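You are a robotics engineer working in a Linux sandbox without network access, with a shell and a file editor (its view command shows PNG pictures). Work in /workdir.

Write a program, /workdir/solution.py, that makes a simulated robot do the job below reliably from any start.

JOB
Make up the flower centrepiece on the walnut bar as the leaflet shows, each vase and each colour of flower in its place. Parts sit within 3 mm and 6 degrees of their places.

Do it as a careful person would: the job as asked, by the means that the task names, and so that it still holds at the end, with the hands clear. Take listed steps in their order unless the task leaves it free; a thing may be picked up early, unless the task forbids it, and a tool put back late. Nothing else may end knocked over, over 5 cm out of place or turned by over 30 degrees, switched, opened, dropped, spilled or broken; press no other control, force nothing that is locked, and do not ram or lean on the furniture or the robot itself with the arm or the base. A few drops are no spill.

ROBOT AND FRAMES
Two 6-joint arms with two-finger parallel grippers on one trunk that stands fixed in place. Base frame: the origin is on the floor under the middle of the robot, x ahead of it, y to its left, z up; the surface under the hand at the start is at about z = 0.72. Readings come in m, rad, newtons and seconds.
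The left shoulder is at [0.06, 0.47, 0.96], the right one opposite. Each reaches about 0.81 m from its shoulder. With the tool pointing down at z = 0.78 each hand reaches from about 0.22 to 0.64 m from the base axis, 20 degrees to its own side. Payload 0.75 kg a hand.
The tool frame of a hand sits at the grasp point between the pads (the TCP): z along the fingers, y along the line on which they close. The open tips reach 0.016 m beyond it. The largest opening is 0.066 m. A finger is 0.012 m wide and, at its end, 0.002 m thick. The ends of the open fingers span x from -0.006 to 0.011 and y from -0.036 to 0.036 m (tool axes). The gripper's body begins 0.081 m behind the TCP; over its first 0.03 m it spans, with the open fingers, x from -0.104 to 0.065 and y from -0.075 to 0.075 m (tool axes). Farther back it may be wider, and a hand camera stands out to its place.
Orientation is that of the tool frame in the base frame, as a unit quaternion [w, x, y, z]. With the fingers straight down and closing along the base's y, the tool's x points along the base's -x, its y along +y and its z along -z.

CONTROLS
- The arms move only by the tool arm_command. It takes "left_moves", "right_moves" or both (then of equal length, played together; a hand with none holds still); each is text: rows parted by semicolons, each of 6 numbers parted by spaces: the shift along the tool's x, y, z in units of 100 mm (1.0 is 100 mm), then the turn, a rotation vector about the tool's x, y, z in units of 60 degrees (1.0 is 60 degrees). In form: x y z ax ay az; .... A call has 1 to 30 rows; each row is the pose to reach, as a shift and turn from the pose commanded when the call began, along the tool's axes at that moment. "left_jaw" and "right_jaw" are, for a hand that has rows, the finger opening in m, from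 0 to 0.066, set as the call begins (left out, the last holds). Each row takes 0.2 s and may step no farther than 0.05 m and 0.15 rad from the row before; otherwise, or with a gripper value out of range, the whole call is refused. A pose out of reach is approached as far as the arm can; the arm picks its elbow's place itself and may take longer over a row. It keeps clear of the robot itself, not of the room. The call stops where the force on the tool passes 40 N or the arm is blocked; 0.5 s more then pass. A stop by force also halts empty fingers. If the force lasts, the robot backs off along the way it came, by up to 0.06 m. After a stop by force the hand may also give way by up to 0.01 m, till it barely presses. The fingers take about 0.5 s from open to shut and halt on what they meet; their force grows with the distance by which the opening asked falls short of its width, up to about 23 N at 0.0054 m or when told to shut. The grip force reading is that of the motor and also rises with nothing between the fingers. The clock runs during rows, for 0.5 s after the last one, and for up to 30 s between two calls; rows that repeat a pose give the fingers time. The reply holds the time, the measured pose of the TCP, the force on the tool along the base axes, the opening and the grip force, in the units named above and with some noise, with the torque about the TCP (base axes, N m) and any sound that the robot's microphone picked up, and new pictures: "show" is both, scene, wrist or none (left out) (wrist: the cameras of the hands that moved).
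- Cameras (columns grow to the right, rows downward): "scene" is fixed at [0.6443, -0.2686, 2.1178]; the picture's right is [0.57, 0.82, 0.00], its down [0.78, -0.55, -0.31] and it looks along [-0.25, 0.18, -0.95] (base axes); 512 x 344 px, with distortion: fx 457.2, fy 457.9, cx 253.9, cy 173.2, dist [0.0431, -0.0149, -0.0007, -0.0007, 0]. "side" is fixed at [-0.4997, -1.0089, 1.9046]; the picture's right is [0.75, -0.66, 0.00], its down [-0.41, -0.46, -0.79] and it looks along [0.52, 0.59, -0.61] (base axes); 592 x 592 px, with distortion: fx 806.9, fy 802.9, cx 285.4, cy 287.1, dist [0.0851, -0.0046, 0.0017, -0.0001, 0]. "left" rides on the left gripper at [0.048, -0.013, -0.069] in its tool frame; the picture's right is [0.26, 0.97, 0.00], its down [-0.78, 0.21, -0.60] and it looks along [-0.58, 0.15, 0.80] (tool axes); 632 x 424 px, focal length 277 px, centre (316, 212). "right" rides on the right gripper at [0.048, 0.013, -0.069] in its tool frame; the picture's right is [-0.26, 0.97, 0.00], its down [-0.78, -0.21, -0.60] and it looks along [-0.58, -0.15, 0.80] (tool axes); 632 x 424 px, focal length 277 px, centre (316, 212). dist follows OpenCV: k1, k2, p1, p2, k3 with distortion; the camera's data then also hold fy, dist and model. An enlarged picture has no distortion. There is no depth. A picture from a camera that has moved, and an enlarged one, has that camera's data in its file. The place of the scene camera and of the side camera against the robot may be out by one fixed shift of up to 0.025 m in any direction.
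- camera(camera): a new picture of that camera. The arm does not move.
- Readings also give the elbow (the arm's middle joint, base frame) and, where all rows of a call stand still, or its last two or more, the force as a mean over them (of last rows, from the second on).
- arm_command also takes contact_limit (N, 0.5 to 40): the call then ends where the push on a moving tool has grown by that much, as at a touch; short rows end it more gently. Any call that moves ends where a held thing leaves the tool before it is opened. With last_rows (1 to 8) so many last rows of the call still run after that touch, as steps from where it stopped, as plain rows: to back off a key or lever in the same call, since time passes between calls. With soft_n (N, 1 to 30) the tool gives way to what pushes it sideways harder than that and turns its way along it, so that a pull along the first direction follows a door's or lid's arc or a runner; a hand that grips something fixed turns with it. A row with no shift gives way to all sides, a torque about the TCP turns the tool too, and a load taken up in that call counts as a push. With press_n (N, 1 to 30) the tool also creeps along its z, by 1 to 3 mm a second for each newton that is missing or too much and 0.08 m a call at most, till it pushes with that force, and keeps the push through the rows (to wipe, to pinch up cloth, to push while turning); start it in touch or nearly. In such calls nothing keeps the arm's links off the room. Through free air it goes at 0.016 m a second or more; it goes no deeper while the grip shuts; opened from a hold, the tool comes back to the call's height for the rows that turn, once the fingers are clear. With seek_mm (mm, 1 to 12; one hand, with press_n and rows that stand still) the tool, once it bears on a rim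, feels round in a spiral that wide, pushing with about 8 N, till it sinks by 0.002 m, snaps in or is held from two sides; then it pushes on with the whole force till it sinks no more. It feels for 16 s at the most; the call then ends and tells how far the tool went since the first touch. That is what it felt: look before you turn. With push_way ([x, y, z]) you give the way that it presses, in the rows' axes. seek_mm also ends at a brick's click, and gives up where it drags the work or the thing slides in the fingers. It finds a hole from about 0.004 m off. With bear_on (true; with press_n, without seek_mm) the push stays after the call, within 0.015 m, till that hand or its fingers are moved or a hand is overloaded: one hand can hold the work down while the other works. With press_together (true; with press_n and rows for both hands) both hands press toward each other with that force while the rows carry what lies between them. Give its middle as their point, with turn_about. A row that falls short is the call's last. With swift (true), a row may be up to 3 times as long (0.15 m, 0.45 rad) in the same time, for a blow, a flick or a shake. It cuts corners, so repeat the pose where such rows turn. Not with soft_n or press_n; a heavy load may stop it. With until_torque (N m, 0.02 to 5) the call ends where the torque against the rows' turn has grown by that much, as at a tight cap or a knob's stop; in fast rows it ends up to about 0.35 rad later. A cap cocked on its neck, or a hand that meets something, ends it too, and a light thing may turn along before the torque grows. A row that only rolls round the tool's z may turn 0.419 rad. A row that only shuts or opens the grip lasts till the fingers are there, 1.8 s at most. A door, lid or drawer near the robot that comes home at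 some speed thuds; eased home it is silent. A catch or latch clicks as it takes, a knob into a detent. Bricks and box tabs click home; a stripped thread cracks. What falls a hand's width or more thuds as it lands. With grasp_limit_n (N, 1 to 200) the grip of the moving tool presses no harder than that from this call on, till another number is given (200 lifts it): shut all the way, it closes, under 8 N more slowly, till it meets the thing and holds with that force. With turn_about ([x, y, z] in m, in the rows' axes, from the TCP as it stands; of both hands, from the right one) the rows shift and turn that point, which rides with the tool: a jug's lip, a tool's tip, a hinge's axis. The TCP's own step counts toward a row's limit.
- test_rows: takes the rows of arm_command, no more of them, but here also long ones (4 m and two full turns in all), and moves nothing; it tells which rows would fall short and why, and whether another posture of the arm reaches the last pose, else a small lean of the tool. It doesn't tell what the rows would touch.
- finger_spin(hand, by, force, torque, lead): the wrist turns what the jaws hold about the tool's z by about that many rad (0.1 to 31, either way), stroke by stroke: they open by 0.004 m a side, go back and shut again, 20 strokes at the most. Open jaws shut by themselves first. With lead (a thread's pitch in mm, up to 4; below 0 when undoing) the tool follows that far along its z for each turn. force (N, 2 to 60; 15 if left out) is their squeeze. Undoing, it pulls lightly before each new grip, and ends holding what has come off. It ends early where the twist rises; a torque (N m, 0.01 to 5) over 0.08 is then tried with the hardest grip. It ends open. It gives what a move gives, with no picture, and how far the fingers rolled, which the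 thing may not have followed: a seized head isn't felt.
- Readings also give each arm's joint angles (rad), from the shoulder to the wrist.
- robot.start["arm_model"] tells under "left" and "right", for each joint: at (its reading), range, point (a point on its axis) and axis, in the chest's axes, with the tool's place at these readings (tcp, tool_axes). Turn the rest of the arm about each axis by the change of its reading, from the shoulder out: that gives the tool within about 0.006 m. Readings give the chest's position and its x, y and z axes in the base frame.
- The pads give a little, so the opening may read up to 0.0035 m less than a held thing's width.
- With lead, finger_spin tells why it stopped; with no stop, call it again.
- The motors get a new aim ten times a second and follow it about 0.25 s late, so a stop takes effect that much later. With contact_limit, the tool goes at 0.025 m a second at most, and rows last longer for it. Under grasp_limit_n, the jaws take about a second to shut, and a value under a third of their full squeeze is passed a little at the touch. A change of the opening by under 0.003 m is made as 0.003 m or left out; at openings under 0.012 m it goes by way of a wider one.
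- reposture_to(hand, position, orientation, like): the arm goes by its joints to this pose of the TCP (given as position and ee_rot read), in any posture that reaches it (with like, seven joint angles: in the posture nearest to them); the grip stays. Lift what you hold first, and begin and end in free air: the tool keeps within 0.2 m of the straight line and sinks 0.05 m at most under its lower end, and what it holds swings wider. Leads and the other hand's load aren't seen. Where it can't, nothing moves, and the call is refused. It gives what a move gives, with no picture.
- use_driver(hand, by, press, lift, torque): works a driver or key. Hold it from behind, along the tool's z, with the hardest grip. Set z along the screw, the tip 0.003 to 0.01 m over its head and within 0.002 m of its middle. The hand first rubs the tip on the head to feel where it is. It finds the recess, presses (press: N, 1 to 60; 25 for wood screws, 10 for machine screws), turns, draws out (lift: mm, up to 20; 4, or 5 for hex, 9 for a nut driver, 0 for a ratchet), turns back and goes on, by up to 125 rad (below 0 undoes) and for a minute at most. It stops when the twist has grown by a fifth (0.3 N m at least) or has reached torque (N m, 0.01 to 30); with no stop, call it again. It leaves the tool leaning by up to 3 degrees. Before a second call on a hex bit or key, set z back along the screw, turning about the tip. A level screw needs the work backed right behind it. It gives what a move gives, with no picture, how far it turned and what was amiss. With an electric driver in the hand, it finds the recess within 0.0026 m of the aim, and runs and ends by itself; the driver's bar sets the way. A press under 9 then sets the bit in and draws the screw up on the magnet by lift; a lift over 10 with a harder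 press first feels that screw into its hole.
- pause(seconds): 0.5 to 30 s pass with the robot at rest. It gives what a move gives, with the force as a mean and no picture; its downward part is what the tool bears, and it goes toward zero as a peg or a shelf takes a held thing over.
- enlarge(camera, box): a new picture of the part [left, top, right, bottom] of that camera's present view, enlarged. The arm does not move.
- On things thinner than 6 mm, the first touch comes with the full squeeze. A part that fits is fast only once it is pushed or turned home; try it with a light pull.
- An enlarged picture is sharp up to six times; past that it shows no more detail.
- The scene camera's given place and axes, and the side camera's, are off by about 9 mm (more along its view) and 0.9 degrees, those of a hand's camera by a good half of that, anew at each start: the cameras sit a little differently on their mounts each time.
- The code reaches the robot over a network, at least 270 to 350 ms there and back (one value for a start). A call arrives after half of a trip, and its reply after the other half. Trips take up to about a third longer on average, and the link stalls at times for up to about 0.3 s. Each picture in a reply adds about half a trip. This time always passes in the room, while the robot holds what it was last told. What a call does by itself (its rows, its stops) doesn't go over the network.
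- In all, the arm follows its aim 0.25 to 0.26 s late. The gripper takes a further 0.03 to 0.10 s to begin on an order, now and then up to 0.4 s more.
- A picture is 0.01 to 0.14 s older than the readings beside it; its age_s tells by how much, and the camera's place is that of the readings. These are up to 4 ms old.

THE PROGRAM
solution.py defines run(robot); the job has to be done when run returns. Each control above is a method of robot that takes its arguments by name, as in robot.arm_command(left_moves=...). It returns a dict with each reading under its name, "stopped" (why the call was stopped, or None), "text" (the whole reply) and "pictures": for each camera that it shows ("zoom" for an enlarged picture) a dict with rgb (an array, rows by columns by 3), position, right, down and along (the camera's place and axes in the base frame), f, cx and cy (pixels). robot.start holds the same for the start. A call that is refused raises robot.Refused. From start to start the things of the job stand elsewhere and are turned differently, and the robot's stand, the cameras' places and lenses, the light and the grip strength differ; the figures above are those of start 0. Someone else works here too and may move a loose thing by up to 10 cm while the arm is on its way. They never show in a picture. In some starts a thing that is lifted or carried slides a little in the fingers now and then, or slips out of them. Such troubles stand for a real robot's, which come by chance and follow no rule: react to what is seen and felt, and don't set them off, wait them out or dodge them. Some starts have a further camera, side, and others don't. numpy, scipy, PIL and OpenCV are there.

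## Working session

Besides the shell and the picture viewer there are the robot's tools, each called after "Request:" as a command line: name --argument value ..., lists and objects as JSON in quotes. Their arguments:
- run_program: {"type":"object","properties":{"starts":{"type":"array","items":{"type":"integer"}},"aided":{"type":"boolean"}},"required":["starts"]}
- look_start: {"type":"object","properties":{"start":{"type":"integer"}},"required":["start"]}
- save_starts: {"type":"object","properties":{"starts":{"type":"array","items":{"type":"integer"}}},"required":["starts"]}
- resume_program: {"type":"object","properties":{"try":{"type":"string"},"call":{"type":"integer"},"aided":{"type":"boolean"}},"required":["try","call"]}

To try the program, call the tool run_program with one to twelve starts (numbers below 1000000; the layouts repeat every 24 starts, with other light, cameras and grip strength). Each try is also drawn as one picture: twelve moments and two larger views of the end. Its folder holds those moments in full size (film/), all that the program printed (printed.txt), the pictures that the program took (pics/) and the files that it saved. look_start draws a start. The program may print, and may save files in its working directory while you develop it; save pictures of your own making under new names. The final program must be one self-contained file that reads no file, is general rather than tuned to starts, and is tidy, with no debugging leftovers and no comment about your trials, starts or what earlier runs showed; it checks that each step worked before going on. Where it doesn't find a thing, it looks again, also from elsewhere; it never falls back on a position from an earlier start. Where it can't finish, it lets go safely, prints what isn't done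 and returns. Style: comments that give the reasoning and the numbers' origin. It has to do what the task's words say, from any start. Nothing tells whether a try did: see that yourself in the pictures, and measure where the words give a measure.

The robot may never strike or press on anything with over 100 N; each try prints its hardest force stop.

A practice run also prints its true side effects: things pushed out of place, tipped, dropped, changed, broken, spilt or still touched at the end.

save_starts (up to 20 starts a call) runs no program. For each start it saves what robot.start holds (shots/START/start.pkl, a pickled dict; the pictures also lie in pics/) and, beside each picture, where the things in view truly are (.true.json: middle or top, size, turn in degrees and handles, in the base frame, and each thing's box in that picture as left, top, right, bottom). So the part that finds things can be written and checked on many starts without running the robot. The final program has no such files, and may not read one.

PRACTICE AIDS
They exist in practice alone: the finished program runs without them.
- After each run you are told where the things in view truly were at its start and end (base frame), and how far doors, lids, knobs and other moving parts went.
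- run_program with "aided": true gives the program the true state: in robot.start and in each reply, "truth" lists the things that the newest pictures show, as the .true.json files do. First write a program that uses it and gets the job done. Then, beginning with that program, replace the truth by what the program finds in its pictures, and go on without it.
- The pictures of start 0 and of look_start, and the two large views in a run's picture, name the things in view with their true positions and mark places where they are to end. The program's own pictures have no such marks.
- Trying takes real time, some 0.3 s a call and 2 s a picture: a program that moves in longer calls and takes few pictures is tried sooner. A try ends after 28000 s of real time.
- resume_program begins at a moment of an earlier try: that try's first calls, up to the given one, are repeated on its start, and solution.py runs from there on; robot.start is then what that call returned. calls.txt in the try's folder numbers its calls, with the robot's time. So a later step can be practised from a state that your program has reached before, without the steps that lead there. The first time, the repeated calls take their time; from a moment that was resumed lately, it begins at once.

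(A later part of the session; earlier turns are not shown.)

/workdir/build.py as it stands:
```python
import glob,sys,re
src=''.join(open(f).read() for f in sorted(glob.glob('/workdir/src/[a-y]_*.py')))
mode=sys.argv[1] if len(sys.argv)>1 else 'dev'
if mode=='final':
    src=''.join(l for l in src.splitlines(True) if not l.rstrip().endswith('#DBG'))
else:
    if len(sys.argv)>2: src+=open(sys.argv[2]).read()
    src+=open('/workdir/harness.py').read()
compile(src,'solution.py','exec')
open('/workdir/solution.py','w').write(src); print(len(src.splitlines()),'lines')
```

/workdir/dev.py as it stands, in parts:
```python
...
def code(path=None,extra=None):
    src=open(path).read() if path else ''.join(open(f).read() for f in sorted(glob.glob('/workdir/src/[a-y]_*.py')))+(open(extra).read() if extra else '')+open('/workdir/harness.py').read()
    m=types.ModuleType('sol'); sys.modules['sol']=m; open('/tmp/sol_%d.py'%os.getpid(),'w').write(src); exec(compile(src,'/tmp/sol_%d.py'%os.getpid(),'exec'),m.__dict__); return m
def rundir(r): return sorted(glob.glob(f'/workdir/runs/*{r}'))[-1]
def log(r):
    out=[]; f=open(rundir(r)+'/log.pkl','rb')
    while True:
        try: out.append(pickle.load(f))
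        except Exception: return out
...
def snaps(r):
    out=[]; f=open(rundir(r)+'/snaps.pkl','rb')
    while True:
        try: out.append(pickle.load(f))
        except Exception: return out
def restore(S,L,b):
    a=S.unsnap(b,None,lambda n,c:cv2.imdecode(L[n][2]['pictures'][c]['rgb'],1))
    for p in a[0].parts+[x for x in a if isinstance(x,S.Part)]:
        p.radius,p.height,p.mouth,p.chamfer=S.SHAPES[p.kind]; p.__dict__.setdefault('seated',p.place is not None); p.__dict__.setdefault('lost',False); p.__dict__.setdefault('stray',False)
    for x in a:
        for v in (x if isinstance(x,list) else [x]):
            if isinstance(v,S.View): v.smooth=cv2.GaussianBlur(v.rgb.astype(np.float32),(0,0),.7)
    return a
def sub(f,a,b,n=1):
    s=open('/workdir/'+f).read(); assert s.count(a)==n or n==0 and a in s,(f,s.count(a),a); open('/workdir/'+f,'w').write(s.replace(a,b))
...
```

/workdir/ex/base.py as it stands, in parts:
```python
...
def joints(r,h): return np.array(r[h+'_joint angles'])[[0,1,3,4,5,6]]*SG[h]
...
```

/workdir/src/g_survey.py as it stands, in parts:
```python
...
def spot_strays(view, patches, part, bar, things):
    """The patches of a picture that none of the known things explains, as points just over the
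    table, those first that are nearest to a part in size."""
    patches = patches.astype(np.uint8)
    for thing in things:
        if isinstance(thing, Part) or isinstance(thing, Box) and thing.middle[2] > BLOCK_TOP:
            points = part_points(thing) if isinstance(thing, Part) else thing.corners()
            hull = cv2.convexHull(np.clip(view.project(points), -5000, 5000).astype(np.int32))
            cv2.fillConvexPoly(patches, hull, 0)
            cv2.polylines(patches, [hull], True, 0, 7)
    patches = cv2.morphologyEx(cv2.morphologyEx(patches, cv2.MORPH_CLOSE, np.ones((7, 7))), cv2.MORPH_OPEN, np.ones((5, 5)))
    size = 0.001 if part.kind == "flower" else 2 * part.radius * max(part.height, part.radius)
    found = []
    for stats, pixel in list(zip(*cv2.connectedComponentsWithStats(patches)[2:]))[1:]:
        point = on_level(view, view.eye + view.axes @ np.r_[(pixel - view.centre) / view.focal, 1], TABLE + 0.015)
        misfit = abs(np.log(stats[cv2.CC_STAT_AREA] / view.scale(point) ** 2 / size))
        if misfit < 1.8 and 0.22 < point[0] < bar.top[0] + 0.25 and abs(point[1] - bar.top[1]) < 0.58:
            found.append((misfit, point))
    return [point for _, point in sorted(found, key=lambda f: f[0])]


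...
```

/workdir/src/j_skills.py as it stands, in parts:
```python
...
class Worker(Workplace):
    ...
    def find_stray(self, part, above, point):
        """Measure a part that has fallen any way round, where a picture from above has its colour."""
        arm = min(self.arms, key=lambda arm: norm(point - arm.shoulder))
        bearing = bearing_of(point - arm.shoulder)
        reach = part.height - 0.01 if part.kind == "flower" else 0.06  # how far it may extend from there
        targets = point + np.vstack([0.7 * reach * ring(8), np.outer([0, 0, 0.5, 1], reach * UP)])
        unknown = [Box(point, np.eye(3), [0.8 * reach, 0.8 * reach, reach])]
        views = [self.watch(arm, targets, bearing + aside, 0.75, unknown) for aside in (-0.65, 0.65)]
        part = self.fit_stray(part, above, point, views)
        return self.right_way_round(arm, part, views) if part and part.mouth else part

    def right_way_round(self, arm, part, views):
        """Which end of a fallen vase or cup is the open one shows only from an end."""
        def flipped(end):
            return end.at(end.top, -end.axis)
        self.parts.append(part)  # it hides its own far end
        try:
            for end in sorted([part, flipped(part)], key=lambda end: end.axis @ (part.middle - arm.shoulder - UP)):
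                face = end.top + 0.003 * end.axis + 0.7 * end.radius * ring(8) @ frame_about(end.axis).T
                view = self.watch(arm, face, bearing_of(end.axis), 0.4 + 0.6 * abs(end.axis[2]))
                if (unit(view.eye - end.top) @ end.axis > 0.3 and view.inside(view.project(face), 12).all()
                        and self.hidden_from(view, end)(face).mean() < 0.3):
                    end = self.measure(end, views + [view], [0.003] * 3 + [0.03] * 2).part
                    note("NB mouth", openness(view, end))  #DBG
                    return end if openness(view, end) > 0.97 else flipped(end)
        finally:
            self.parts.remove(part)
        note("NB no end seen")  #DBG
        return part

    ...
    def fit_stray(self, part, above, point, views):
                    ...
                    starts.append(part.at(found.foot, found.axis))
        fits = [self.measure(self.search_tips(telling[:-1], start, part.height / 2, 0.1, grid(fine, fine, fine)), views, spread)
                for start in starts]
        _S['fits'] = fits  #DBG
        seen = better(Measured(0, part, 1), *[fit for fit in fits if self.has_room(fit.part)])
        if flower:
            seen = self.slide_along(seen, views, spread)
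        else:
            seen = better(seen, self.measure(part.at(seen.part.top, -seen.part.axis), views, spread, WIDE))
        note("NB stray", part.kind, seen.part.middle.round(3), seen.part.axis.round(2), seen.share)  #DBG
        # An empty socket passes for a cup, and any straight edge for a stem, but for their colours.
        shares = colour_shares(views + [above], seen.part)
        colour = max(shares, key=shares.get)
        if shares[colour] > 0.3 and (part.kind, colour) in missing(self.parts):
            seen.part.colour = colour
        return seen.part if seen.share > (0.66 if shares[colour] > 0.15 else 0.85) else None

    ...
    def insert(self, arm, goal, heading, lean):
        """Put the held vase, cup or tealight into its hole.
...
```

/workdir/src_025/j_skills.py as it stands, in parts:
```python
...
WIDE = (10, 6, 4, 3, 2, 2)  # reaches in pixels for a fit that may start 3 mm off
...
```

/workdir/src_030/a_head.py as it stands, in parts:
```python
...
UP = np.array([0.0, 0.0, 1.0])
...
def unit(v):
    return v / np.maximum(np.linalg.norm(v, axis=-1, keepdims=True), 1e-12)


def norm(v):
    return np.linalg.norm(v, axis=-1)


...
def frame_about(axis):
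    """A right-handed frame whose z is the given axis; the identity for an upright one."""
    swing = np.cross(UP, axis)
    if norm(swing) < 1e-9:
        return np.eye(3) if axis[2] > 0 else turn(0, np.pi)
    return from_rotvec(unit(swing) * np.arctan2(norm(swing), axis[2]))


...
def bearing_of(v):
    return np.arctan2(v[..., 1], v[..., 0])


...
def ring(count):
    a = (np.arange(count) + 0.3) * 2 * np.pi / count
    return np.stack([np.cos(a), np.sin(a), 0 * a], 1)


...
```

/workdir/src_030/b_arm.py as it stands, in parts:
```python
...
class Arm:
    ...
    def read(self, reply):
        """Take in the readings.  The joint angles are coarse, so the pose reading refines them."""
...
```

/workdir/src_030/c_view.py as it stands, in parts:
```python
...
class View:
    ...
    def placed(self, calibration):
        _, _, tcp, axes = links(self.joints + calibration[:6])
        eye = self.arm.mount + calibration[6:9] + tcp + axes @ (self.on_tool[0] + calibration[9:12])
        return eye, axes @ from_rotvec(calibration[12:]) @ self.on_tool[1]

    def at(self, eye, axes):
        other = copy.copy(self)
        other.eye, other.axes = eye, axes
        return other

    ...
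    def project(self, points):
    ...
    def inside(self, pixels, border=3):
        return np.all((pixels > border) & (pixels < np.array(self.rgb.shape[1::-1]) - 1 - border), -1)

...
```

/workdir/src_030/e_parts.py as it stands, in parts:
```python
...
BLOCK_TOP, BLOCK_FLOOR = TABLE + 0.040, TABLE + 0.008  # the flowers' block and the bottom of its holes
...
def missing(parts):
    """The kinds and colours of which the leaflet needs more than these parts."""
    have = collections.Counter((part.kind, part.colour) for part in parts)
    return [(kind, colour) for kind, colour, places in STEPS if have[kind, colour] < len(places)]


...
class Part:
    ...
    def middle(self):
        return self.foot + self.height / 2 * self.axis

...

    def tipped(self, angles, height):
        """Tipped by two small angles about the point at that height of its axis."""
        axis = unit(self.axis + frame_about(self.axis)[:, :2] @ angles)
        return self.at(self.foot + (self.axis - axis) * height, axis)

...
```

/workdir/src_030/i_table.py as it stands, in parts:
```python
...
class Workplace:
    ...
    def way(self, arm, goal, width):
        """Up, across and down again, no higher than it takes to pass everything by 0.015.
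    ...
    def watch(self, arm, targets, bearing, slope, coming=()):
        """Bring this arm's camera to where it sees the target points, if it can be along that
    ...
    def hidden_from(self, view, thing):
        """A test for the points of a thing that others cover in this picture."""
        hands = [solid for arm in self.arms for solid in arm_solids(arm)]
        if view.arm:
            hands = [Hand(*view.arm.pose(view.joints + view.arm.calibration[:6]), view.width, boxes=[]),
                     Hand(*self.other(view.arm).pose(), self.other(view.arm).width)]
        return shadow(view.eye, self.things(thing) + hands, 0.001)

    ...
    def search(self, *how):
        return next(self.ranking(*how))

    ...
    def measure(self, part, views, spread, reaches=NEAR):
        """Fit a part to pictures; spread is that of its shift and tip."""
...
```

View /workdir/v/m.png

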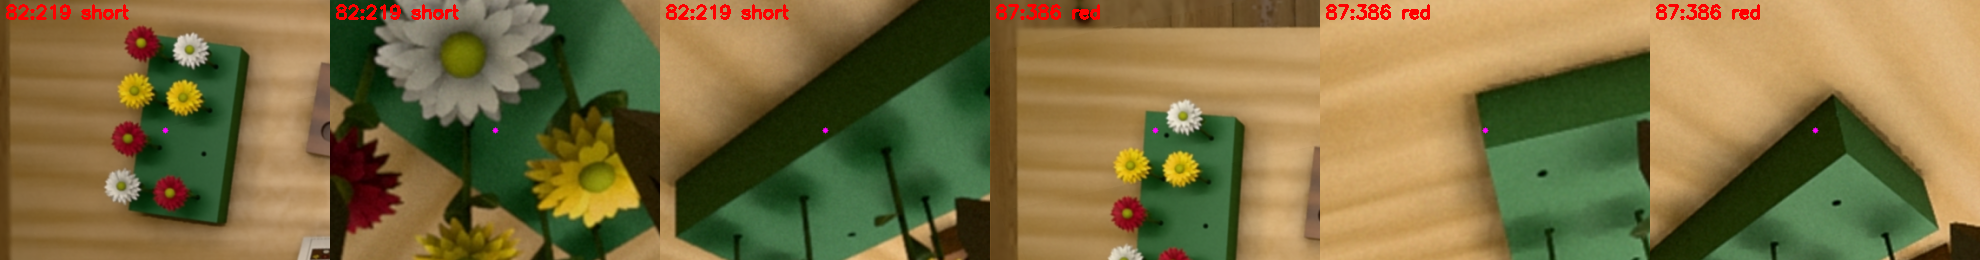

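```bash
cd /workdir && python3 - <<'E'
from dev import *
sub('src/g_survey.py','''    for thing in things:
        if isinstance(thing, Part) or isinstance(thing, Box) and thing.middle[2] > BLOCK_TOP:
''','''    for thing in things:  # a flower may lie on its block, whose green can pass for a short vase's teal
        if isinstance(thing, Part) or isinstance(thing, Box) and (thing.middle[2] > BLOCK_TOP or part.kind != "flower"):
''')
sub('src/j_skills.py','''        colour = max(shares, key=shares.get)
        if shares[colour] > 0.3 and (part.kind, colour) in missing(self.parts):
            seen.part.colour = colour
''','''        colour = max((colour for kind, colour in missing(self.parts) if kind == part.kind), key=shares.get)
        if shares[colour] > 0.3:
            seen.part.colour = colour
''')
E
grep -n "fit_stray\|find_stray" src/*.py ex/*.py | head; python3 - <<'E'
import sys; sys.path.insert(0,'/workdir')
from dev import *
import re
S=code(); N=[]; S.note=lambda *a:N.append(a)
# dry test of right_way_round's viewpoints on the real stray poses
class FakeView:
    pass
for r in ['030_start80','030_start84','029_start74','029_start72']:
    L=log(r); t=open(rundir(r)+'/notes.txt').read()
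    for s in snaps(r):
        if s[1]!='stray': continue
        job,part,above,point,views=restore(S,L,s[2])
        if not part.mouth: continue
        m=re.search(r'\[%d \d+s\] NB stray \w+ \[(.*?)\] \[(.*?)\] ([\d.]+)'%s[0],t)
        if float(m[3])<.66: continue
        mid,ax=[np.array(x.split(),float) for x in m.groups()[:2]]; ax=S.unit(ax); p=part.at(mid-part.height/2*ax,ax)
        arm=min(job.arms,key=lambda a:S.norm(point-a.shoulder))
        out=[]; job.parts.append(p)
        def follow(path,jaw=None,free=True): arm.joints=path[-1]-arm.calibration[:6]
        arm.follow=follow
        def look(*a):
            v=views[-1]; eye,axes=None,None
            w=S.copy.copy(v); w.joints=arm.joints.copy(); w.arm=arm; w.eye,w.axes=w.placed(arm.calibration); return w
        arm.look=look
        for end in sorted([p,p.at(p.top,-p.axis)],key=lambda end:end.axis@(p.middle-arm.shoulder-S.UP)):
            face=end.top+.003*end.axis+.7*end.radius*S.ring(8)@S.frame_about(end.axis).T
            v=job.watch(arm,face,S.bearing_of(end.axis),.4+.6*abs(end.axis[2]))
            out.append('f%.2f in%d h%.1f d%.2f'%(S.unit(v.eye-end.top)@end.axis,v.inside(v.project(face),12).all(),job.hidden_from(v,end)(face).mean(),S.norm(v.eye-end.top)))
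        print(r[-2:],s[0],p.kind,ax.round(1),out,flush=True)
E
```

```text
src/j_skills.py:77:    def find_stray(self, part, above, point):
src/j_skills.py:85:        part = self.fit_stray(part, above, point, views)
src/j_skills.py:137:    def fit_stray(self, part, above, point, views):
src/k_job.py:131:                found = self.find_stray(part, view, point)
ex/s5.py:6:    J.fit_stray(part,above,point,views); m=[a for a in N if a[0]=='NB stray'][0]; c=np.array(T['centre'])
ex/s7.py:1:# redo fit_stray on snaps: RUN_startNN[:call,call]
ex/s7.py:10:        job.fit_stray(part,above,point,views); x=N[-1]
80 186 short [-0.9  0.3  0. ] ['f0.85 in1 h0.0 d0.18', 'f0.16 in1 h0.0 d0.26']
80 286 short [ 0.9 -0.4 -0. ] ['f0.89 in1 h0.0 d0.21', 'f-0.20 in1 h0.0 d0.17']
80 370 short [ 0.  0. -1.] ['f0.83 in1 h0.0 d0.18', 'f-0.83 in1 h0.0 d0.21']
80 404 cup [-0.7 -0.8 -0. ] ['f0.70 in1 h0.0 d0.27', 'f0.30 in1 h0.0 d0.18']
84 115 tall [-1. -0.  0.] ['f0.56 in1 h0.0 d0.26', 'f0.61 in1 h0.0 d0.26']
84 185 tall [ 0.1 -1.  -0. ] ['f0.88 in1 h0.4 d0.26', 'f-0.20 in1 h0.4 d0.21']
84 196 short [ 0.4  0.9 -0. ] ['f0.85 in1 h0.0 d0.26', 'f0.93 in1 h0.0 d0.17']
84 298 cup [ 0.4 -0.5  0.8] ['f0.99 in1 h0.0 d0.25', 'f-0.19 in1 h0.8 d0.41']
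84 468 tall [ 0.1 -1.  -0. ] ['f0.86 in1 h0.0 d0.33', 'f-0.14 in1 h0.0 d0.17']
84 501 tall [ 0.2 -1.   0. ] ['f0.88 in1 h0.0 d0.27', 'f0.43 in1 h0.0 d0.17']
84 535 tall [-0.2  1.   0. ] ['f0.71 in1 h0.0 d0.33', 'f-0.18 in1 h0.0 d0.21']
84 572 tall [-0.2  1.   0. ] ['f0.94 in1 h0.0 d0.26', 'f0.28 in1 h0.0 d0.21']
84 599 tall [-0. -1. -0.] ['f0.81 in1 h0.0 d0.21', 'f0.34 in1 h0.0 d0.17']
74 122 tall [0.2 1.  0. ] ['f0.77 in1 h0.0 d0.22', 'f0.77 in1 h0.2 d0.18']
74 363 cup [-0.5 -0.9  0. ] ['f0.84 in1 h0.0 d0.17', 'f0.10 in1 h0.0 d0.17']
74 1019 short [-0.4 -0.8 -0.4] ['f0.30 in1 h0.6 d0.17', 'f-0.17 in1 h0.0 d0.26']
72 116 tall [-0.4  0.9  0. ] ['f0.89 in1 h0.0 d0.21', 'f-0.18 in1 h0.0 d0.17']
72 233 short [0.5 0.9 0. ] ['f0.81 in1 h0.0 d0.17', 'f0.56 in1 h0.0 d0.17']
72 308 cup [-0.6 -0.6  0.6] ['f0.98 in1 h0.0 d0.17', 'f-0.17 in1 h0.0 d0.17']
72 403 cup [-0.8  0.   0.6] ['f0.99 in1 h0.0 d0.17', 'f-0.05 in1 h0.4 d0.17']
```

```bash
cd /workdir && python3 - <<'E'
from dev import *
sub('src/j_skills.py','''        return self.right_way_round(arm, part, views) if part and part.mouth else part

    def right_way_round(self, arm, part, views):
        """Which end of a fallen vase or cup is the open one shows only from an end."""
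        def flipped(end):
            return end.at(end.top, -end.axis)
        self.parts.append(part)  # it hides its own far end
        try:
            for end in sorted([part, flipped(part)], key=lambda end: end.axis @ (part.middle - arm.shoulder - UP)):
''','''        return self.right_way_round(part, views) if part and part.mouth else part

    def right_way_round(self, part, views):
        """Which end of a fallen vase or cup is the open one shows only from an end."""
        def awkward(way):
            offset = part.middle - way[0].shoulder
            return way[1].axis @ (offset - UP) + norm(offset)
        self.parts.append(part)  # it hides its own far end
        try:
            for arm, end in sorted(itertools.product(self.arms, [part, part.flipped()]), key=awkward)[:3]:
''')
sub('src/j_skills.py','else flipped(end)','else end.flipped()')
sub('src/j_skills.py','self.measure(part.at(seen.part.top, -seen.part.axis), views, spread, WIDE)','self.measure(seen.part.flipped(), views, spread, WIDE)')
sub('src/e_parts.py','''    def tipped(self, angles, height):''','''    def flipped(self):
        return self.at(self.top, -self.axis)

    def tipped(self, angles, height):''')
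E
(python3 ex/dry2.py 72 74 > /tmp/a.txt 2>&1) & (python3 ex/dry.py 16 > /tmp/b.txt 2>&1; python3 ex/dry2.py 79 73 >> /tmp/b.txt 2>&1); wait; cat /tmp/a.txt /tmp/b.txt | cut -c1-420 | tail -30
```

```text
72 0 tall 0.764 0.02 ok Tl0.088/75:0.6 5s
72 1 short 0.763 0.0 ok Tr0.066/62:0.6 5s
72 2 cup 0.747 0.56 ok Tr0.028/30:0.9 6s
72 3 cup 0.749 -0.64 ok Tl0.008/-130:0.9 Hr0.028/30:0.9 25s
72 4 red 0.733 0.16 ok Tr0.126/80:0.8 4s
72 5 white 0.785 -1.0 ok Tr0.025/155:1.0 Hl0.126/72:1.0 10s
74 0 tall 0.733 0.0 ok Tl0.088/75:0.3 26s
74 1 short 0.759 -0.39 ok Tr0.03/-70:0.5 Hl0.062/65:0.9 28s
74 2 cup 0.744 0.0 ok Tl0.028/56:0.9 5s
74 3 red 0.733 0.16 ok Tr0.126/40:0.9 3s
16 [ 0.48 -0.02 -1.38] 125s 4921 rows ta1:L10 ta3:L8 ta5:>R10 sh0:L9 sh2:L5 sh4:>R7 sh6:>R9 cu7:L8 cu8:R8 cu9:R8 te7:L8 te8:L7 te9:R7 fl3:R9 fl1:R7 fl5:R9 fl0:hL7 fl6:R7 fl2:R6 fl4:R7 [('l', np.float64(0.65), np.float64(0.17), [3.0, 46.0]), ('r', np.float64(0.5), np.float64(0.26), [25.0, 28.0])] apart 0.009
79 0 tall 0.802 1.0 ok Tr0.088/65:0.8 2s
73 0 tall 0.733 0.0 ok Tl0.05/70:0.7 > Tr0.088/65:1.0 24s
73 1 short 0.733 0.0 ok Tl0.066/68:0.6 > Tr0.066/74:0.8 7s
73 2 tealight 0.738 0.0 ok Tl0.0166/50:0.5 > Tr0.0166/40:0.9 15s
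73 3 red 0.835 -1.0 ok Tr0.025/130:1.0 Hl0.055/50:0.8 Hr0.126/62:1.0 14s
```

```bash
cd /workdir && rm -rf src_031 && cp -r src src_031 && python3 build.py dev && cat ex/sum.py && cat harness.py && df -h /workdir | tail -1
```

```text
2695 lines
import sys,glob,re,math
for d in sorted(glob.glob('/workdir/runs/%s*'%sys.argv[1])):
    o=[]; t=open(d+'/notes.txt').read().splitlines()
    for l in t:
        m=re.match(r'\[(\d+) (\d+)s\] (.*)',l)
        if not m: continue
        n,x=m[1],m[3]; w=x.split()
        if w[0]=='inserted': o.append('%s%s'%(w[1][:2],w[2])+('x%d@%s'%(int(w[3])+1,n) if w[3]!='0' else ''))
        elif w[0]=='stood': o.append('>')
        elif w[0]=='hand': o.append('H')
        elif w[0]=='REPLAN': o.append('R@'+n)
        elif w[0]=='NB': o.append('<%s@%s>'%(x[3:90],n))
        elif w[0]=='SETBACK': o.append('{%s@%s}'%(x[8:70],n))
        elif w[0]=='TRUTH': o.append('\n   '+x)
        elif w[0]=='Traceback': o.append('CRASH '+t[-3][:80])
        elif w[0]=='END' and w[1]!='real':
            v=[float(f) for f in re.findall(r'-?\d+\.\d*',x)]; tilt=math.hypot(v[3],v[4])
            if w[1]=='flower': o.append('%.1fd'%tilt)
            if max(abs(v[0]),abs(v[1]),abs(v[2]))>1.8+1.2*(w[1]=='flower') or tilt>2.5+3*(w[1]=='flower') or v[5]<.6: o.append('(%s@%s)'%(' '.join('%g'%round(f,1) for f in v),n))
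        elif w[0]=='END': o.append('| %ss sim, %s real'%(m[2],w[2]))
    print(d.split('_')[-1],' '.join(o).replace('the flower does not sit right','X').replace('{the ','{')[:int(sys.argv[2]) if len(sys.argv)>2 else 1500]); [print(x) for x in o if 'TRUTH' in x and len(' '.join(o))>1500]


# ---- development harness (not part of the final program) ----
import pickle as _pk, time as _tm, traceback as _tb
np.set_printoptions(precision=4, suppress=True, linewidth=200)
_S = {'n': 0, 'f': None, 't': 0, 'pics': {}, 'snaps': None}
def note(*a):
    s = '[%d %.0fs] ' % (_S['n'], _S['t']) + ' '.join(('%.4f' % x if isinstance(x, float) else str(x)) for x in a)
    if _S['f']: _S['f'].write(s + '\n'); _S['f'].flush()
    else: print(s)
def _pack(r):
    d = dict(r); d['pictures'] = {c: dict(p, rgb=cv2.imencode('.png', np.asarray(p['rgb']), [cv2.IMWRITE_PNG_COMPRESSION, 1])[1]) for c, p in (r.get('pictures') or {}).items()}
    return d
class _Logged:
    def __init__(s, robot):
        s.r = robot; s.start = robot.start; s.Refused = robot.Refused; s.f = open('log.pkl', 'wb'); _pk.dump(('start', {}, _pack(s.start)), s.f)
    def __getattr__(s, name):
        def call(**k):
            _S['n'] += 1
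            try: r = getattr(s.r, name)(**k)
            except s.Refused as e:
                _pk.dump((name, k, {'refused': str(e)}), s.f); s.f.flush(); note('REFUSED', name, e); raise
            _S['pics'].update({id(p['rgb']): (_S['n'], c, p['rgb'].shape) for c, p in (r.get('pictures') or {}).items()})
            _S['t'] = r.get('time', _S['t']); _pk.dump((name, k, _pack(r)), s.f); s.f.flush(); return r
        return call
_run = run
def run(robot):
    _S['f'] = open('notes.txt', 'w'); _S['snaps'] = open('snaps.pkl', 'wb'); t0 = _tm.time()
    try: _run(_Logged(robot))
    except Exception:
        note(_tb.format_exc()); print('CRASH', _tb.format_exc()[-300:])
    if 'truth' in robot.start:
        T = robot.camera(camera='scene')['truth']; b = [t for t in T if 'bar' in t['name']]
        if b:
            B = Bar(*b[0]['centre'][:2], np.radians(b[0]['yaw'])); o = []
            for t in T:
                if t is not b[0]:
                    c = np.array(t['centre']); d = [norm((c - B.socket(i))[:2]) for i in range(10)]; i = int(np.argmin(d))
                    if 'chrys' in t['name'] or d[i] > .003 or t['tilt'] > 2: o.append('%s%d:%.0f/%d' % (t['name'][:2], i, 1000 * d[i], t['tilt']))
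            note('TRUTH', len(T), ' '.join(sorted(o)))
    note('END real %.0f s cpu %.0f s' % (_tm.time() - t0, _tm.process_time()))
def dump(job):
    v = job.view; d = dict(v.__dict__, smooth=None, rgb=np.clip(v.rgb, 0, 255).astype(np.uint8))
    _pk.dump((d, job.bar.place, [a.calibration for a in job.arms], job.camera.correction), open('ov.pkl', 'wb'))
import io as _io
class _Out(_pk.Pickler):
    def persistent_id(s, o):
        if isinstance(o, type) and globals().get(o.__name__) is o and o.__module__ not in ('builtins',) and not o.__module__.startswith(('scipy', 'numpy')): return ('cls', o.__name__)
        if isinstance(o, _Logged): return ('robot',)
        if isinstance(o, np.ndarray) and o.ndim == 3 and o.size > 50000:
            k = _S['pics'].get(id(o))
            if not k and _S.get('keep') and o.shape[1] > 1000 and any(o is v.rgb for v in _S['keep']): return ('png', cv2.imencode('.png', np.clip(o, 0, 255).astype(np.uint8))[1].tobytes())
            return ('img',) + (k[:2] if k and o.dtype == np.uint8 else (None, None))
class _In(_pk.Unpickler):
    robot = None; images = None
    def persistent_load(s, k):
        if k[0] == 'cls': return globals()[k[1]]
        if k[0] == 'robot': return s.robot
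        if k[0] == 'png': return cv2.imdecode(np.frombuffer(k[1], np.uint8), 1)
        return s.images(*k[1:]) if s.images and k[1] is not None else np.zeros((424, 632, 3), np.uint8)
def snap(tag, *a):
    if not _S['snaps']: return
    _S['keep'] = [v for v in a if isinstance(v, View)]
    b = _io.BytesIO(); _Out(b).dump(a); _pk.dump((_S['n'], tag, b.getvalue()), _S['snaps']); _S['snaps'].flush()
def unsnap(b, robot=None, images=None):
    u = _In(_io.BytesIO(b)); u.robot, u.images = robot, images; return u.load()
/dev/vda        252G   17G   65G  21% /
```

Request:
run_program --starts '[88,89,90,91,92,93,94,95,96,97]' --aided true

```text
start 88: the program ran to its end; ended at 2714 s after 1231 calls; force stops 0; side effects: none; picture: runs/031_start88/film.png
truly, at the start (base frame, m): walnut bar middle [0.481, -0.015, 0.735], turned -79.0 degrees; short bud vase middle [0.43, 0.34, 0.757], turned -77.0 degrees; chrysanthemum middle [0.377, -0.338, 0.795], turned -84.0 degrees; tall bud vase middle [0.603, 0.309, 0.772], turned -57.0 degrees; chrysanthemum middle [0.44, -0.39, 0.795], turned -84.0 degrees; short bud vase middle [0.361, 0.336, 0.757], turned -107.0 degrees; chrysanthemum middle [0.321, -0.344, 0.795], turned -84.0 degrees; tall bud vase middle [0.465, 0.266, 0.772], turned -76.0 degrees; chrysanthemum middle [0.327, -0.402, 0.795], turned -84.0 degrees; short bud vase middle [0.49, 0.328, 0.757], turned -70.0 degrees; chrysanthemum middle [0.497, -0.384, 0.795], turned -84.0 degrees; tall bud vase middle [0.418, 0.267, 0.772], turned -92.0 degrees; chrysanthemum middle [0.491, -0.326, 0.795], turned -84.0 degrees; short bud vase middle [0.393, 0.211, 0.757], turned -99.0 degrees; chrysanthemum middle [0.383, -0.396, 0.795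], turned -84.0 degrees; candle cup middle [0.301, 0.051, 0.737], turned -75.0 degrees
truly, at the end (base frame, m): walnut bar middle [0.481, -0.015, 0.735], turned -79.0 degrees; short bud vase middle [0.518, -0.061, 0.769], turned 109.0 degrees; chrysanthemum middle [0.473, 0.144, 0.811], turned 153.0 degrees; tall bud vase middle [0.529, -0.112, 0.784], turned -165.0 degrees; chrysanthemum middle [0.533, -0.112, 0.841], turned -67.0 degrees; short bud vase middle [0.539, -0.162, 0.769], turned 146.0 degrees; chrysanthemum middle [0.493, 0.041, 0.811], turned 7.0 degrees; tall bud vase middle [0.508, -0.009, 0.784], turned -175.0 degrees; chrysanthemum middle [0.492, 0.093, 0.841], turned -99.0 degrees; short bud vase middle [0.477, 0.144, 0.769], turned -137.0 degrees; chrysanthemum middle [0.514, -0.063, 0.811], turned 5.0 degrees; tall bud vase middle [0.487, 0.092, 0.784], turned -164.0 degrees; chrysanthemum middle [0.513, -0.008, 0.841], turned -1.0 degrees; short bud vase middle [0.498, 0.041, 0.769], turned -146.0 degrees; chrysanthemum middle [0.537, -0.166, 0.811], turned -8.0 degrees; candle cup middle [0.435, 0.081, 0.749], turned -9.0 degrees
The centrepiece is made up.

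start 89: the program ran to its end; ended at 3057 s after 1349 calls; force stops 0; side effects: none; picture: runs/031_start89/film.png
truly, at the start (base frame, m): walnut bar middle [0.509, -0.049, 0.735], turned -86.0 degrees; short bud vase middle [0.372, 0.226, 0.757], turned -91.0 degrees; chrysanthemum middle [0.451, -0.335, 0.795], turned -123.0 degrees; tall bud vase middle [0.533, 0.389, 0.772], turned -87.0 degrees; chrysanthemum middle [0.467, -0.415, 0.795], turned -123.0 degrees; short bud vase middle [0.402, 0.373, 0.757], turned -112.0 degrees; chrysanthemum middle [0.404, -0.304, 0.795], turned -123.0 degrees; tall bud vase middle [0.438, 0.25, 0.772], turned -91.0 degrees; chrysanthemum middle [0.372, -0.352, 0.795], turned -123.0 degrees; short bud vase middle [0.455, 0.3, 0.757], turned -96.0 degrees; chrysanthemum middle [0.515, -0.446, 0.795], turned -123.0 degrees; tall bud vase middle [0.555, 0.233, 0.772], turned -87.0 degrees; chrysanthemum middle [0.547, -0.398, 0.795], turned -123.0 degrees; short bud vase middle [0.491, 0.234, 0.757], turned -75.0 degrees; chrysanthemum middle [0.419, -0.384, 0.795], turned -123.0 degrees; candle cup middle [0.379, 0.0, 0.737], turned -65.0 degrees
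truly, at the end (base frame, m): walnut bar middle [0.509, -0.049, 0.735], turned -85.0 degrees; short bud vase middle [0.524, 0.11, 0.769], turned -169.0 degrees; chrysanthemum middle [0.545, -0.204, 0.811], turned 153.0 degrees; tall bud vase middle [0.536, -0.046, 0.784], turned -33.0 degrees; chrysanthemum middle [0.549, -0.149, 0.841], turned -79.0 degrees; short bud vase middle [0.549, -0.202, 0.769], turned 81.0 degrees; chrysanthemum middle [0.535, -0.098, 0.811], turned -55.0 degrees; tall bud vase middle [0.528, 0.058, 0.784], turned 143.0 degrees; chrysanthemum middle [0.532, 0.061, 0.841], turned -84.0 degrees; short bud vase middle [0.54, -0.099, 0.769], turned 68.0 degrees; chrysanthemum middle [0.527, 0.006, 0.811], turned 167.0 degrees; tall bud vase middle [0.544, -0.15, 0.784], turned -162.0 degrees; chrysanthemum middle [0.541, -0.045, 0.841], turned -8.0 degrees; short bud vase middle [0.532, 0.006, 0.769], turned -110.0 degrees; chrysanthemum middle [0.521, 0.114, 0.811], turned -111.0 degrees; candle cup middle [0.483, -0.051, 0.749], turned -66.0 degrees
The centrepiece is made up.

start 90: the program ran to its end; ended at 3083 s after 1370 calls; force stops 0; side effects: none; picture: runs/031_start90/film.png
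truly, at the start (base frame, m): walnut bar middle [0.476, -0.046, 0.735], turned -76.0 degrees; short bud vase middle [0.508, 0.379, 0.757], turned -72.0 degrees; chrysanthemum middle [0.421, -0.323, 0.795], turned -84.0 degrees; tall bud vase middle [0.561, 0.347, 0.772], turned -107.0 degrees; chrysanthemum middle [0.483, -0.375, 0.795], turned -84.0 degrees; short bud vase middle [0.257, 0.334, 0.757], turned -77.0 degrees; chrysanthemum middle [0.364, -0.329, 0.795], turned -84.0 degrees; tall bud vase middle [0.58, 0.226, 0.772], turned -84.0 degrees; chrysanthemum middle [0.37, -0.386, 0.795], turned -84.0 degrees; short bud vase middle [0.475, 0.268, 0.757], turned -63.0 degrees; chrysanthemum middle [0.54, -0.369, 0.795], turned -84.0 degrees; tall bud vase middle [0.409, 0.26, 0.772], turned -63.0 degrees; chrysanthemum middle [0.534, -0.311, 0.795], turned -84.0 degrees; short bud vase middle [0.473, 0.216, 0.757], turned -120.0 degrees; chrysanthemum middle [0.427, -0.38, 0.795], turned -84.0 degrees; candle cup middle [0.268, 0.028, 0.737], turned -99.0 degrees
truly, at the end (base frame, m): walnut bar middle [0.476, -0.046, 0.735], turned -76.0 degrees; short bud vase middle [0.465, 0.113, 0.769], turned -122.0 degrees; chrysanthemum middle [0.46, 0.113, 0.811], turned 161.0 degrees; tall bud vase middle [0.529, -0.14, 0.784], turned -178.0 degrees; chrysanthemum middle [0.532, -0.137, 0.841], turned -58.0 degrees; short bud vase middle [0.516, -0.09, 0.769], turned -58.0 degrees; chrysanthemum middle [0.511, -0.09, 0.811], turned -10.0 degrees; tall bud vase middle [0.503, -0.039, 0.784], turned -145.0 degrees; chrysanthemum middle [0.48, 0.065, 0.841], turned -116.0 degrees; short bud vase middle [0.541, -0.191, 0.769], turned 84.0 degrees; chrysanthemum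 middle [0.486, 0.008, 0.811], turned -155.0 degrees; tall bud vase middle [0.477, 0.062, 0.784], turned -15.0 degrees; chrysanthemum middle [0.507, -0.038, 0.841], turned -8.0 degrees; short bud vase middle [0.49, 0.01, 0.769], turned -139.0 degrees; chrysanthemum middle [0.538, -0.195, 0.811], turned -6.0 degrees; candle cup middle [0.477, -0.153, 0.749], turned 130.0 degrees
The centrepiece is made up.

start 91: the program ran to its end; ended at 2930 s after 1209 calls; force stops 0; side effects: none; picture: runs/031_start91/film.png
truly, at the start (base frame, m): walnut bar middle [0.457, -0.043, 0.735], turned -97.0 degrees; short bud vase middle [0.465, 0.331, 0.757], turned -88.0 degrees; chrysanthemum middle [0.346, -0.333, 0.795], turned -70.0 degrees; tall bud vase middle [0.496, 0.385, 0.772], turned -98.0 degrees; chrysanthemum middle [0.419, -0.368, 0.795], turned -70.0 degrees; short bud vase middle [0.515, 0.342, 0.757], turned -86.0 degrees; chrysanthemum middle [0.292, -0.353, 0.795], turned -70.0 degrees; tall bud vase middle [0.571, 0.208, 0.772], turned -101.0 degrees; chrysanthemum middle [0.313, -0.408, 0.795], turned -70.0 degrees; short bud vase middle [0.605, 0.293, 0.757], turned -59.0 degrees; chrysanthemum middle [0.473, -0.348, 0.795], turned -70.0 degrees; tall bud vase middle [0.378, 0.23, 0.772], turned -126.0 degrees; chrysanthemum middle [0.453, -0.294, 0.795], turned -70.0 degrees; short bud vase middle [0.46, 0.224, 0.757], turned -78.0 degrees; chrysanthemum middle [0.366, -0.388, 0.795], turned -70.0 degrees; candle cup middle [0.315, 0.047, 0.737], turned -77.0 degrees
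truly, at the end (base frame, m): walnut bar middle [0.457, -0.043, 0.735], turned -97.0 degrees; short bud vase middle [0.504, 0.109, 0.769], turned 165.0 degrees; chrysanthemum middle [0.5, 0.111, 0.811], turned 166.0 degrees; tall bud vase middle [0.485, -0.046, 0.784], turned -59.0 degrees; chrysanthemum middle [0.476, -0.149, 0.841], turned -110.0 degrees; short bud vase middle [0.478, -0.098, 0.769], turned 136.0 degrees; chrysanthemum middle [0.474, -0.097, 0.811], turned 15.0 degrees; tall bud vase middle [0.472, -0.15, 0.784], turned -152.0 degrees; chrysanthemum middle [0.489, -0.046, 0.841], turned -133.0 degrees; short bud vase middle [0.465, -0.201, 0.769], turned -75.0 degrees; chrysanthemum middle [0.486, 0.007, 0.811], turned -176.0 degrees; tall bud vase middle [0.498, 0.057, 0.784], turned 173.0 degrees; chrysanthemum middle [0.503, 0.056, 0.841], turned -2.0 degrees; short bud vase middle [0.491, 0.006, 0.769], turned -125.0 degrees; chrysanthemum middle [0.461, -0.2, 0.811], turned -137.0 degrees; candle cup middle [0.42, -0.142, 0.749], turned -106.0 degrees
The centrepiece is made up.

start 92: the program ran to its end; ended at 3164 s after 1309 calls; force stops 0; side effects: none; picture: runs/031_start92/film.png
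truly, at the start (base frame, m): walnut bar middle [0.438, -0.023, 0.735], turned -93.0 degrees; short bud vase middle [0.371, 0.274, 0.757], turned -67.0 degrees; chrysanthemum middle [0.352, -0.319, 0.795], turned -94.0 degrees; tall bud vase middle [0.597, 0.356, 0.772], turned -63.0 degrees; chrysanthemum middle [0.405, -0.381, 0.795], turned -94.0 degrees; short bud vase middle [0.469, 0.408, 0.757], turned -73.0 degrees; chrysanthemum middle [0.295, -0.316, 0.795], turned -94.0 degrees; tall bud vase middle [0.568, 0.307, 0.772], turned -78.0 degrees; chrysanthemum middle [0.292, -0.374, 0.795], turned -94.0 degrees; short bud vase middle [0.512, 0.287, 0.757], turned -97.0 degrees; chrysanthemum middle [0.462, -0.385, 0.795], turned -94.0 degrees; tall bud vase middle [0.539, 0.205, 0.772], turned -110.0 degrees; chrysanthemum middle [0.466, -0.327, 0.795], turned -94.0 degrees; short bud vase middle [0.464, 0.216, 0.757], turned -115.0 degrees; chrysanthemum middle [0.349, -0.377, 0.795], turned -94.0 degrees; candle cup middle [0.316, -0.001, 0.737], turned -98.0 degrees
truly, at the end (base frame, m): walnut bar middle [0.437, -0.024, 0.735], turned -93.0 degrees; short bud vase middle [0.463, -0.077, 0.769], turned 124.0 degrees; chrysanthemum middle [0.472, 0.136, 0.811], turned 119.0 degrees; tall bud vase middle [0.46, -0.129, 0.784], turned 146.0 degrees; chrysanthemum middle [0.469, -0.024, 0.841], turned -70.0 degrees; short bud vase middle [0.473, 0.131, 0.769], turned 156.0 degrees; chrysanthemum middle [0.463, 0.028, 0.811], turned -14.0 degrees; tall bud vase middle [0.465, -0.025, 0.784], turned -124.0 degrees; chrysanthemum middle [0.465, -0.129, 0.841], turned -149.0 degrees; short bud vase middle [0.458, -0.181, 0.769], turned 88.0 degrees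; chrysanthemum middle [0.458, -0.076, 0.811], turned -38.0 degrees; tall bud vase middle [0.47, 0.08, 0.784], turned -124.0 degrees; chrysanthemum middle [0.474, 0.082, 0.841], turned 6.0 degrees; short bud vase middle [0.468, 0.028, 0.769], turned -151.0 degrees; chrysanthemum middle [0.453, -0.18, 0.811], turned -158.0 degrees; candle cup middle [0.417, 0.082, 0.749], turned -85.0 degrees
The centrepiece is made up.

start 93: the program ran to its end; ended at 2934 s after 1292 calls; force stops 0; side effects: none; picture: runs/031_start93/film.png
truly, at the start (base frame, m): walnut bar middle [0.476, -0.04, 0.735], turned -76.0 degrees; short bud vase middle [0.527, 0.357, 0.757], turned -124.0 degrees; chrysanthemum middle [0.366, -0.312, 0.795], turned -86.0 degrees; tall bud vase middle [0.62, 0.346, 0.772], turned -55.0 degrees; chrysanthemum middle [0.427, -0.366, 0.795], turned -86.0 degrees; short bud vase middle [0.36, 0.346, 0.757], turned -71.0 degrees; chrysanthemum middle [0.309, -0.316, 0.795], turned -86.0 degrees; tall bud vase middle [0.402, 0.242, 0.772], turned -122.0 degrees; chrysanthemum middle [0.313, -0.373, 0.795], turned -86.0 degrees; short bud vase middle [0.459, 0.325, 0.757], turned -55.0 degrees; chrysanthemum middle [0.484, -0.362, 0.795], turned -86.0 degrees; tall bud vase middle [0.511, 0.211, 0.772], turned -88.0 degrees; chrysanthemum middle [0.48, -0.304, 0.795], turned -86.0 degrees; short bud vase middle [0.565, 0.204, 0.757], turned -86.0 degrees; chrysanthemum middle [0.37, -0.37, 0.795], turned -86.0 degrees; candle cup middle [0.305, 0.005, 0.737], turned -104.0 degrees
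truly, at the end (base frame, m): walnut bar middle [0.476, -0.04, 0.735], turned -76.0 degrees; short bud vase middle [0.542, -0.184, 0.769], turned -71.0 degrees; chrysanthemum middle [0.461, 0.122, 0.811], turned 141.0 degrees; tall bud vase middle [0.529, -0.134, 0.784], turned 88.0 degrees; chrysanthemum middle [0.534, -0.133, 0.841], turned -59.0 degrees; short bud vase middle [0.465, 0.119, 0.769], turned -70.0 degrees; chrysanthemum middle [0.486, 0.015, 0.811], turned 13.0 degrees; tall bud vase middle [0.477, 0.068, 0.784], turned 166.0 degrees; chrysanthemum middle [0.48, 0.071, 0.841], turned -114.0 degrees; short bud vase middle [0.49, 0.017, 0.769], turned -106.0 degrees; chrysanthemum middle [0.512, -0.083, 0.811], turned -9.0 degrees; tall bud vase middle [0.503, -0.033, 0.784], turned -136.0 degrees; chrysanthemum middle [0.507, -0.034, 0.841], turned -4.0 degrees; short bud vase middle [0.517, -0.084, 0.769], turned 59.0 degrees; chrysanthemum middle [0.538, -0.187, 0.811], turned -10.0 degrees; candle cup middle [0.426, 0.054, 0.749], turned -37.0 degrees
The centrepiece is made up.

start 94: the program ran to its end; ended at 3396 s after 1494 calls; force stops 0; side effects: none; picture: runs/031_start94/film.png
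truly, at the start (base frame, m): walnut bar middle [0.635, -0.1, 0.735], turned -101.0 degrees; short bud vase middle [0.517, 0.203, 0.757], turned -127.0 degrees; chrysanthemum middle [0.555, -0.41, 0.795], turned -66.0 degrees; tall bud vase middle [0.74, 0.279, 0.772], turned -78.0 degrees; chrysanthemum middle [0.631, -0.44, 0.795], turned -66.0 degrees; short bud vase middle [0.517, 0.289, 0.757], turned -71.0 degrees; chrysanthemum middle [0.503, -0.434, 0.795], turned -66.0 degrees; tall bud vase middle [0.573, 0.214, 0.772], turned -72.0 degrees; chrysanthemum middle [0.526, -0.487, 0.795], turned -66.0 degrees; short bud vase middle [0.66, 0.271, 0.757], turned -70.0 degrees; chrysanthemum middle [0.683, -0.417, 0.795], turned -66.0 degrees; tall bud vase middle [0.644, 0.135, 0.772], turned -85.0 degrees; chrysanthemum middle [0.659, -0.364, 0.795], turned -66.0 degrees; short bud vase middle [0.699, 0.159, 0.757], turned -98.0 degrees; chrysanthemum middle [0.579, -0.463, 0.795], turned -66.0 degrees; candle cup middle [0.425, -0.033, 0.737], turned -60.0 degrees
truly, at the end (base frame, m): walnut bar middle [0.595, -0.093, 0.735], turned -97.0 degrees; short bud vase middle [0.643, 0.058, 0.769], turned 163.0 degrees; chrysanthemum middle [0.64, 0.063, 0.811], turned 178.0 degrees; tall bud vase middle [0.609, -0.199, 0.784], turned -95.0 degrees; chrysanthemum middle [0.613, -0.198, 0.841], turned -91.0 degrees; short bud vase middle [0.629, -0.045, 0.769], turned -173.0 degrees; chrysanthemum middle [0.624, -0.046, 0.811], turned 6.0 degrees; tall bud vase middle [0.636, 0.007, 0.784], turned 3.0 degrees; chrysanthemum middle [0.641, 0.007, 0.841], turned -119.0 degrees; short bud vase middle [0.615, -0.148, 0.769], turned 147.0 degrees; chrysanthemum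 middle [0.611, -0.147, 0.811], turned -113.0 degrees; tall bud vase middle [0.622, -0.097, 0.784], turned 163.0 degrees; chrysanthemum middle [0.627, -0.095, 0.841], turned -17.0 degrees; short bud vase middle [0.603, -0.251, 0.769], turned -62.0 degrees; chrysanthemum middle [0.598, -0.252, 0.811], turned -24.0 degrees; candle cup middle [0.584, 0.013, 0.749], turned -52.0 degrees
The centrepiece is made up.

start 95: the program ran to its end; ended at 3273 s after 1482 calls; force stops 0; side effects: none; picture: runs/031_start95/film.png
truly, at the start (base frame, m): walnut bar middle [0.506, -0.015, 0.735], turned -90.0 degrees; short bud vase middle [0.508, 0.376, 0.757], turned -79.0 degrees; chrysanthemum middle [0.453, -0.315, 0.795], turned -88.0 degrees; tall bud vase middle [0.608, 0.392, 0.772], turned -77.0 degrees; chrysanthemum middle [0.512, -0.372, 0.795], turned -88.0 degrees; short bud vase middle [0.37, 0.376, 0.757], turned -91.0 degrees; chrysanthemum middle [0.396, -0.317, 0.795], turned -88.0 degrees; tall bud vase middle [0.454, 0.271, 0.772], turned -79.0 degrees; chrysanthemum middle [0.398, -0.375, 0.795], turned -88.0 degrees; short bud vase middle [0.474, 0.324, 0.757], turned -54.0 degrees; chrysanthemum middle [0.569, -0.37, 0.795], turned -88.0 degrees; tall bud vase middle [0.553, 0.209, 0.772], turned -71.0 degrees; chrysanthemum middle [0.567, -0.312, 0.795], turned -88.0 degrees; short bud vase middle [0.49, 0.211, 0.757], turned -78.0 degrees; chrysanthemum middle [0.455, -0.373, 0.795], turned -88.0 degrees; candle cup middle [0.366, -0.003, 0.737], turned -92.0 degrees
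truly, at the end (base frame, m): walnut bar middle [0.506, -0.015, 0.735], turned -90.0 degrees; short bud vase middle [0.533, -0.172, 0.769], turned -145.0 degrees; chrysanthemum middle [0.529, -0.174, 0.811], turned 147.0 degrees; tall bud vase middle [0.533, -0.119, 0.784], turned -129.0 degrees; chrysanthemum middle [0.538, -0.119, 0.841], turned -72.0 degrees; short bud vase middle [0.533, -0.067, 0.769], turned 142.0 degrees; chrysanthemum middle [0.53, -0.07, 0.811], turned -15.0 degrees; tall bud vase middle [0.534, 0.089, 0.784], turned -136.0 degrees; chrysanthemum middle [0.538, -0.013, 0.841], turned -119.0 degrees; short bud vase middle [0.534, 0.037, 0.769], turned -118.0 degrees; chrysanthemum middle [0.529, 0.039, 0.811], turned -46.0 degrees; tall bud vase middle [0.533, -0.015, 0.784], turned -13.0 degrees; chrysanthemum middle [0.537, 0.093, 0.841], turned 0.0 degrees; short bud vase middle [0.534, 0.142, 0.769], turned -160.0 degrees; chrysanthemum middle [0.53, 0.143, 0.811], turned -54.0 degrees; candle cup middle [0.48, 0.088, 0.749], turned -82.0 degrees
The centrepiece is made up.

start 96: the program ran to its end; ended at 2974 s after 1314 calls; force stops 0; side effects: none; picture: runs/031_start96/film.png
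truly, at the start (base frame, m): walnut bar middle [0.481, -0.035, 0.735], turned -81.0 degrees; short bud vase middle [0.491, 0.335, 0.757], turned -72.0 degrees; chrysanthemum middle [0.382, -0.33, 0.795], turned -117.0 degrees; tall bud vase middle [0.538, 0.391, 0.772], turned -85.0 degrees; chrysanthemum middle [0.407, -0.408, 0.795], turned -117.0 degrees; short bud vase middle [0.333, 0.355, 0.757], turned -91.0 degrees; chrysanthemum middle [0.331, -0.305, 0.795], turned -117.0 degrees; tall bud vase middle [0.388, 0.294, 0.772], turned -97.0 degrees; chrysanthemum middle [0.305, -0.356, 0.795], turned -117.0 degrees; short bud vase middle [0.434, 0.26, 0.757], turned -94.0 degrees; chrysanthemum middle [0.458, -0.434, 0.795], turned -117.0 degrees; tall bud vase middle [0.568, 0.239, 0.772], turned -112.0 degrees; chrysanthemum middle [0.484, -0.382, 0.795], turned -117.0 degrees; short bud vase middle [0.502, 0.242, 0.757], turned -63.0 degrees; chrysanthemum middle [0.356, -0.382, 0.795], turned -117.0 degrees; candle cup middle [0.28, 0.053, 0.737], turned -61.0 degrees
truly, at the end (base frame, m): walnut bar middle [0.481, -0.035, 0.735], turned -81.0 degrees; short bud vase middle [0.533, -0.185, 0.769], turned -84.0 degrees; chrysanthemum middle [0.48, 0.126, 0.811], turned 139.0 degrees; tall bud vase middle [0.492, 0.072, 0.784], turned -65.0 degrees; chrysanthemum middle [0.529, -0.133, 0.841], turned -73.0 degrees; short bud vase middle [0.501, 0.02, 0.769], turned 14.0 degrees; chrysanthemum middle [0.513, -0.083, 0.811], turned -37.0 degrees; tall bud vase middle [0.508, -0.031, 0.784], turned -34.0 degrees; chrysanthemum middle [0.497, 0.075, 0.841], turned -135.0 degrees; short bud vase middle [0.517, -0.083, 0.769], turned -4.0 degrees;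 chrysanthemum middle [0.497, 0.019, 0.811], turned 164.0 degrees; tall bud vase middle [0.525, -0.134, 0.784], turned 48.0 degrees; chrysanthemum middle [0.513, -0.029, 0.841], turned -13.0 degrees; short bud vase middle [0.485, 0.124, 0.769], turned -111.0 degrees; chrysanthemum middle [0.53, -0.189, 0.811], turned -129.0 degrees; candle cup middle [0.456, -0.04, 0.749], turned -152.0 degrees
The centrepiece is made up.

start 97: the program ran to its end; ended at 3139 s after 1323 calls; force stops 0; side effects: none; picture: runs/031_start97/film.png
truly, at the start (base frame, m): walnut bar middle [0.604, -0.077, 0.735], turned -95.0 degrees; short bud vase middle [0.705, 0.286, 0.757], turned -113.0 degrees; chrysanthemum middle [0.527, -0.386, 0.795], turned -99.0 degrees; tall bud vase middle [0.625, 0.332, 0.772], turned -66.0 degrees; chrysanthemum middle [0.574, -0.452, 0.795], turned -99.0 degrees; short bud vase middle [0.507, 0.335, 0.757], turned -85.0 degrees; chrysanthemum middle [0.471, -0.377, 0.795], turned -99.0 degrees; tall bud vase middle [0.605, 0.205, 0.772], turned -82.0 degrees; chrysanthemum middle [0.462, -0.434, 0.795], turned -99.0 degrees; short bud vase middle [0.557, 0.262, 0.757], turned -70.0 degrees; chrysanthemum middle [0.63, -0.461, 0.795], turned -99.0 degrees; tall bud vase middle [0.756, 0.194, 0.772], turned -118.0 degrees; chrysanthemum middle [0.64, -0.404, 0.795], turned -99.0 degrees; short bud vase middle [0.651, 0.148, 0.757], turned -101.0 degrees; chrysanthemum middle [0.518, -0.443, 0.795], turned -99.0 degrees; candle cup middle [0.48, -0.007, 0.737], turned -72.0 degrees
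truly, at the end (base frame, m): walnut bar middle [0.604, -0.076, 0.735], turned -95.0 degrees; short bud vase middle [0.627, -0.131, 0.769], turned 69.0 degrees; chrysanthemum middle [0.614, -0.236, 0.811], turned -55.0 degrees; tall bud vase middle [0.632, -0.079, 0.784], turned 169.0 degrees; chrysanthemum middle [0.627, -0.182, 0.841], turned -68.0 degrees; short bud vase middle [0.646, 0.076, 0.769], turned -15.0 degrees; chrysanthemum middle [0.631, -0.028, 0.811], turned -27.0 degrees; tall bud vase middle [0.64, 0.024, 0.784], turned -117.0 degrees; chrysanthemum middle [0.645, 0.026, 0.841], turned -127.0 degrees; short bud vase middle [0.636, -0.028, 0.769], turned -175.0 degrees; chrysanthemum middle [0.623, -0.131, 0.811], turned -48.0 degrees; tall bud vase middle [0.623, -0.183, 0.784], turned 134.0 degrees; chrysanthemum middle [0.636, -0.078, 0.841], turned -24.0 degrees; short bud vase middle [0.618, -0.235, 0.769], turned -63.0 degrees; chrysanthemum middle [0.643, 0.08, 0.811], turned 6.0 degrees; candle cup middle [0.588, 0.029, 0.749], turned -40.0 degrees
The centrepiece is made up.
```

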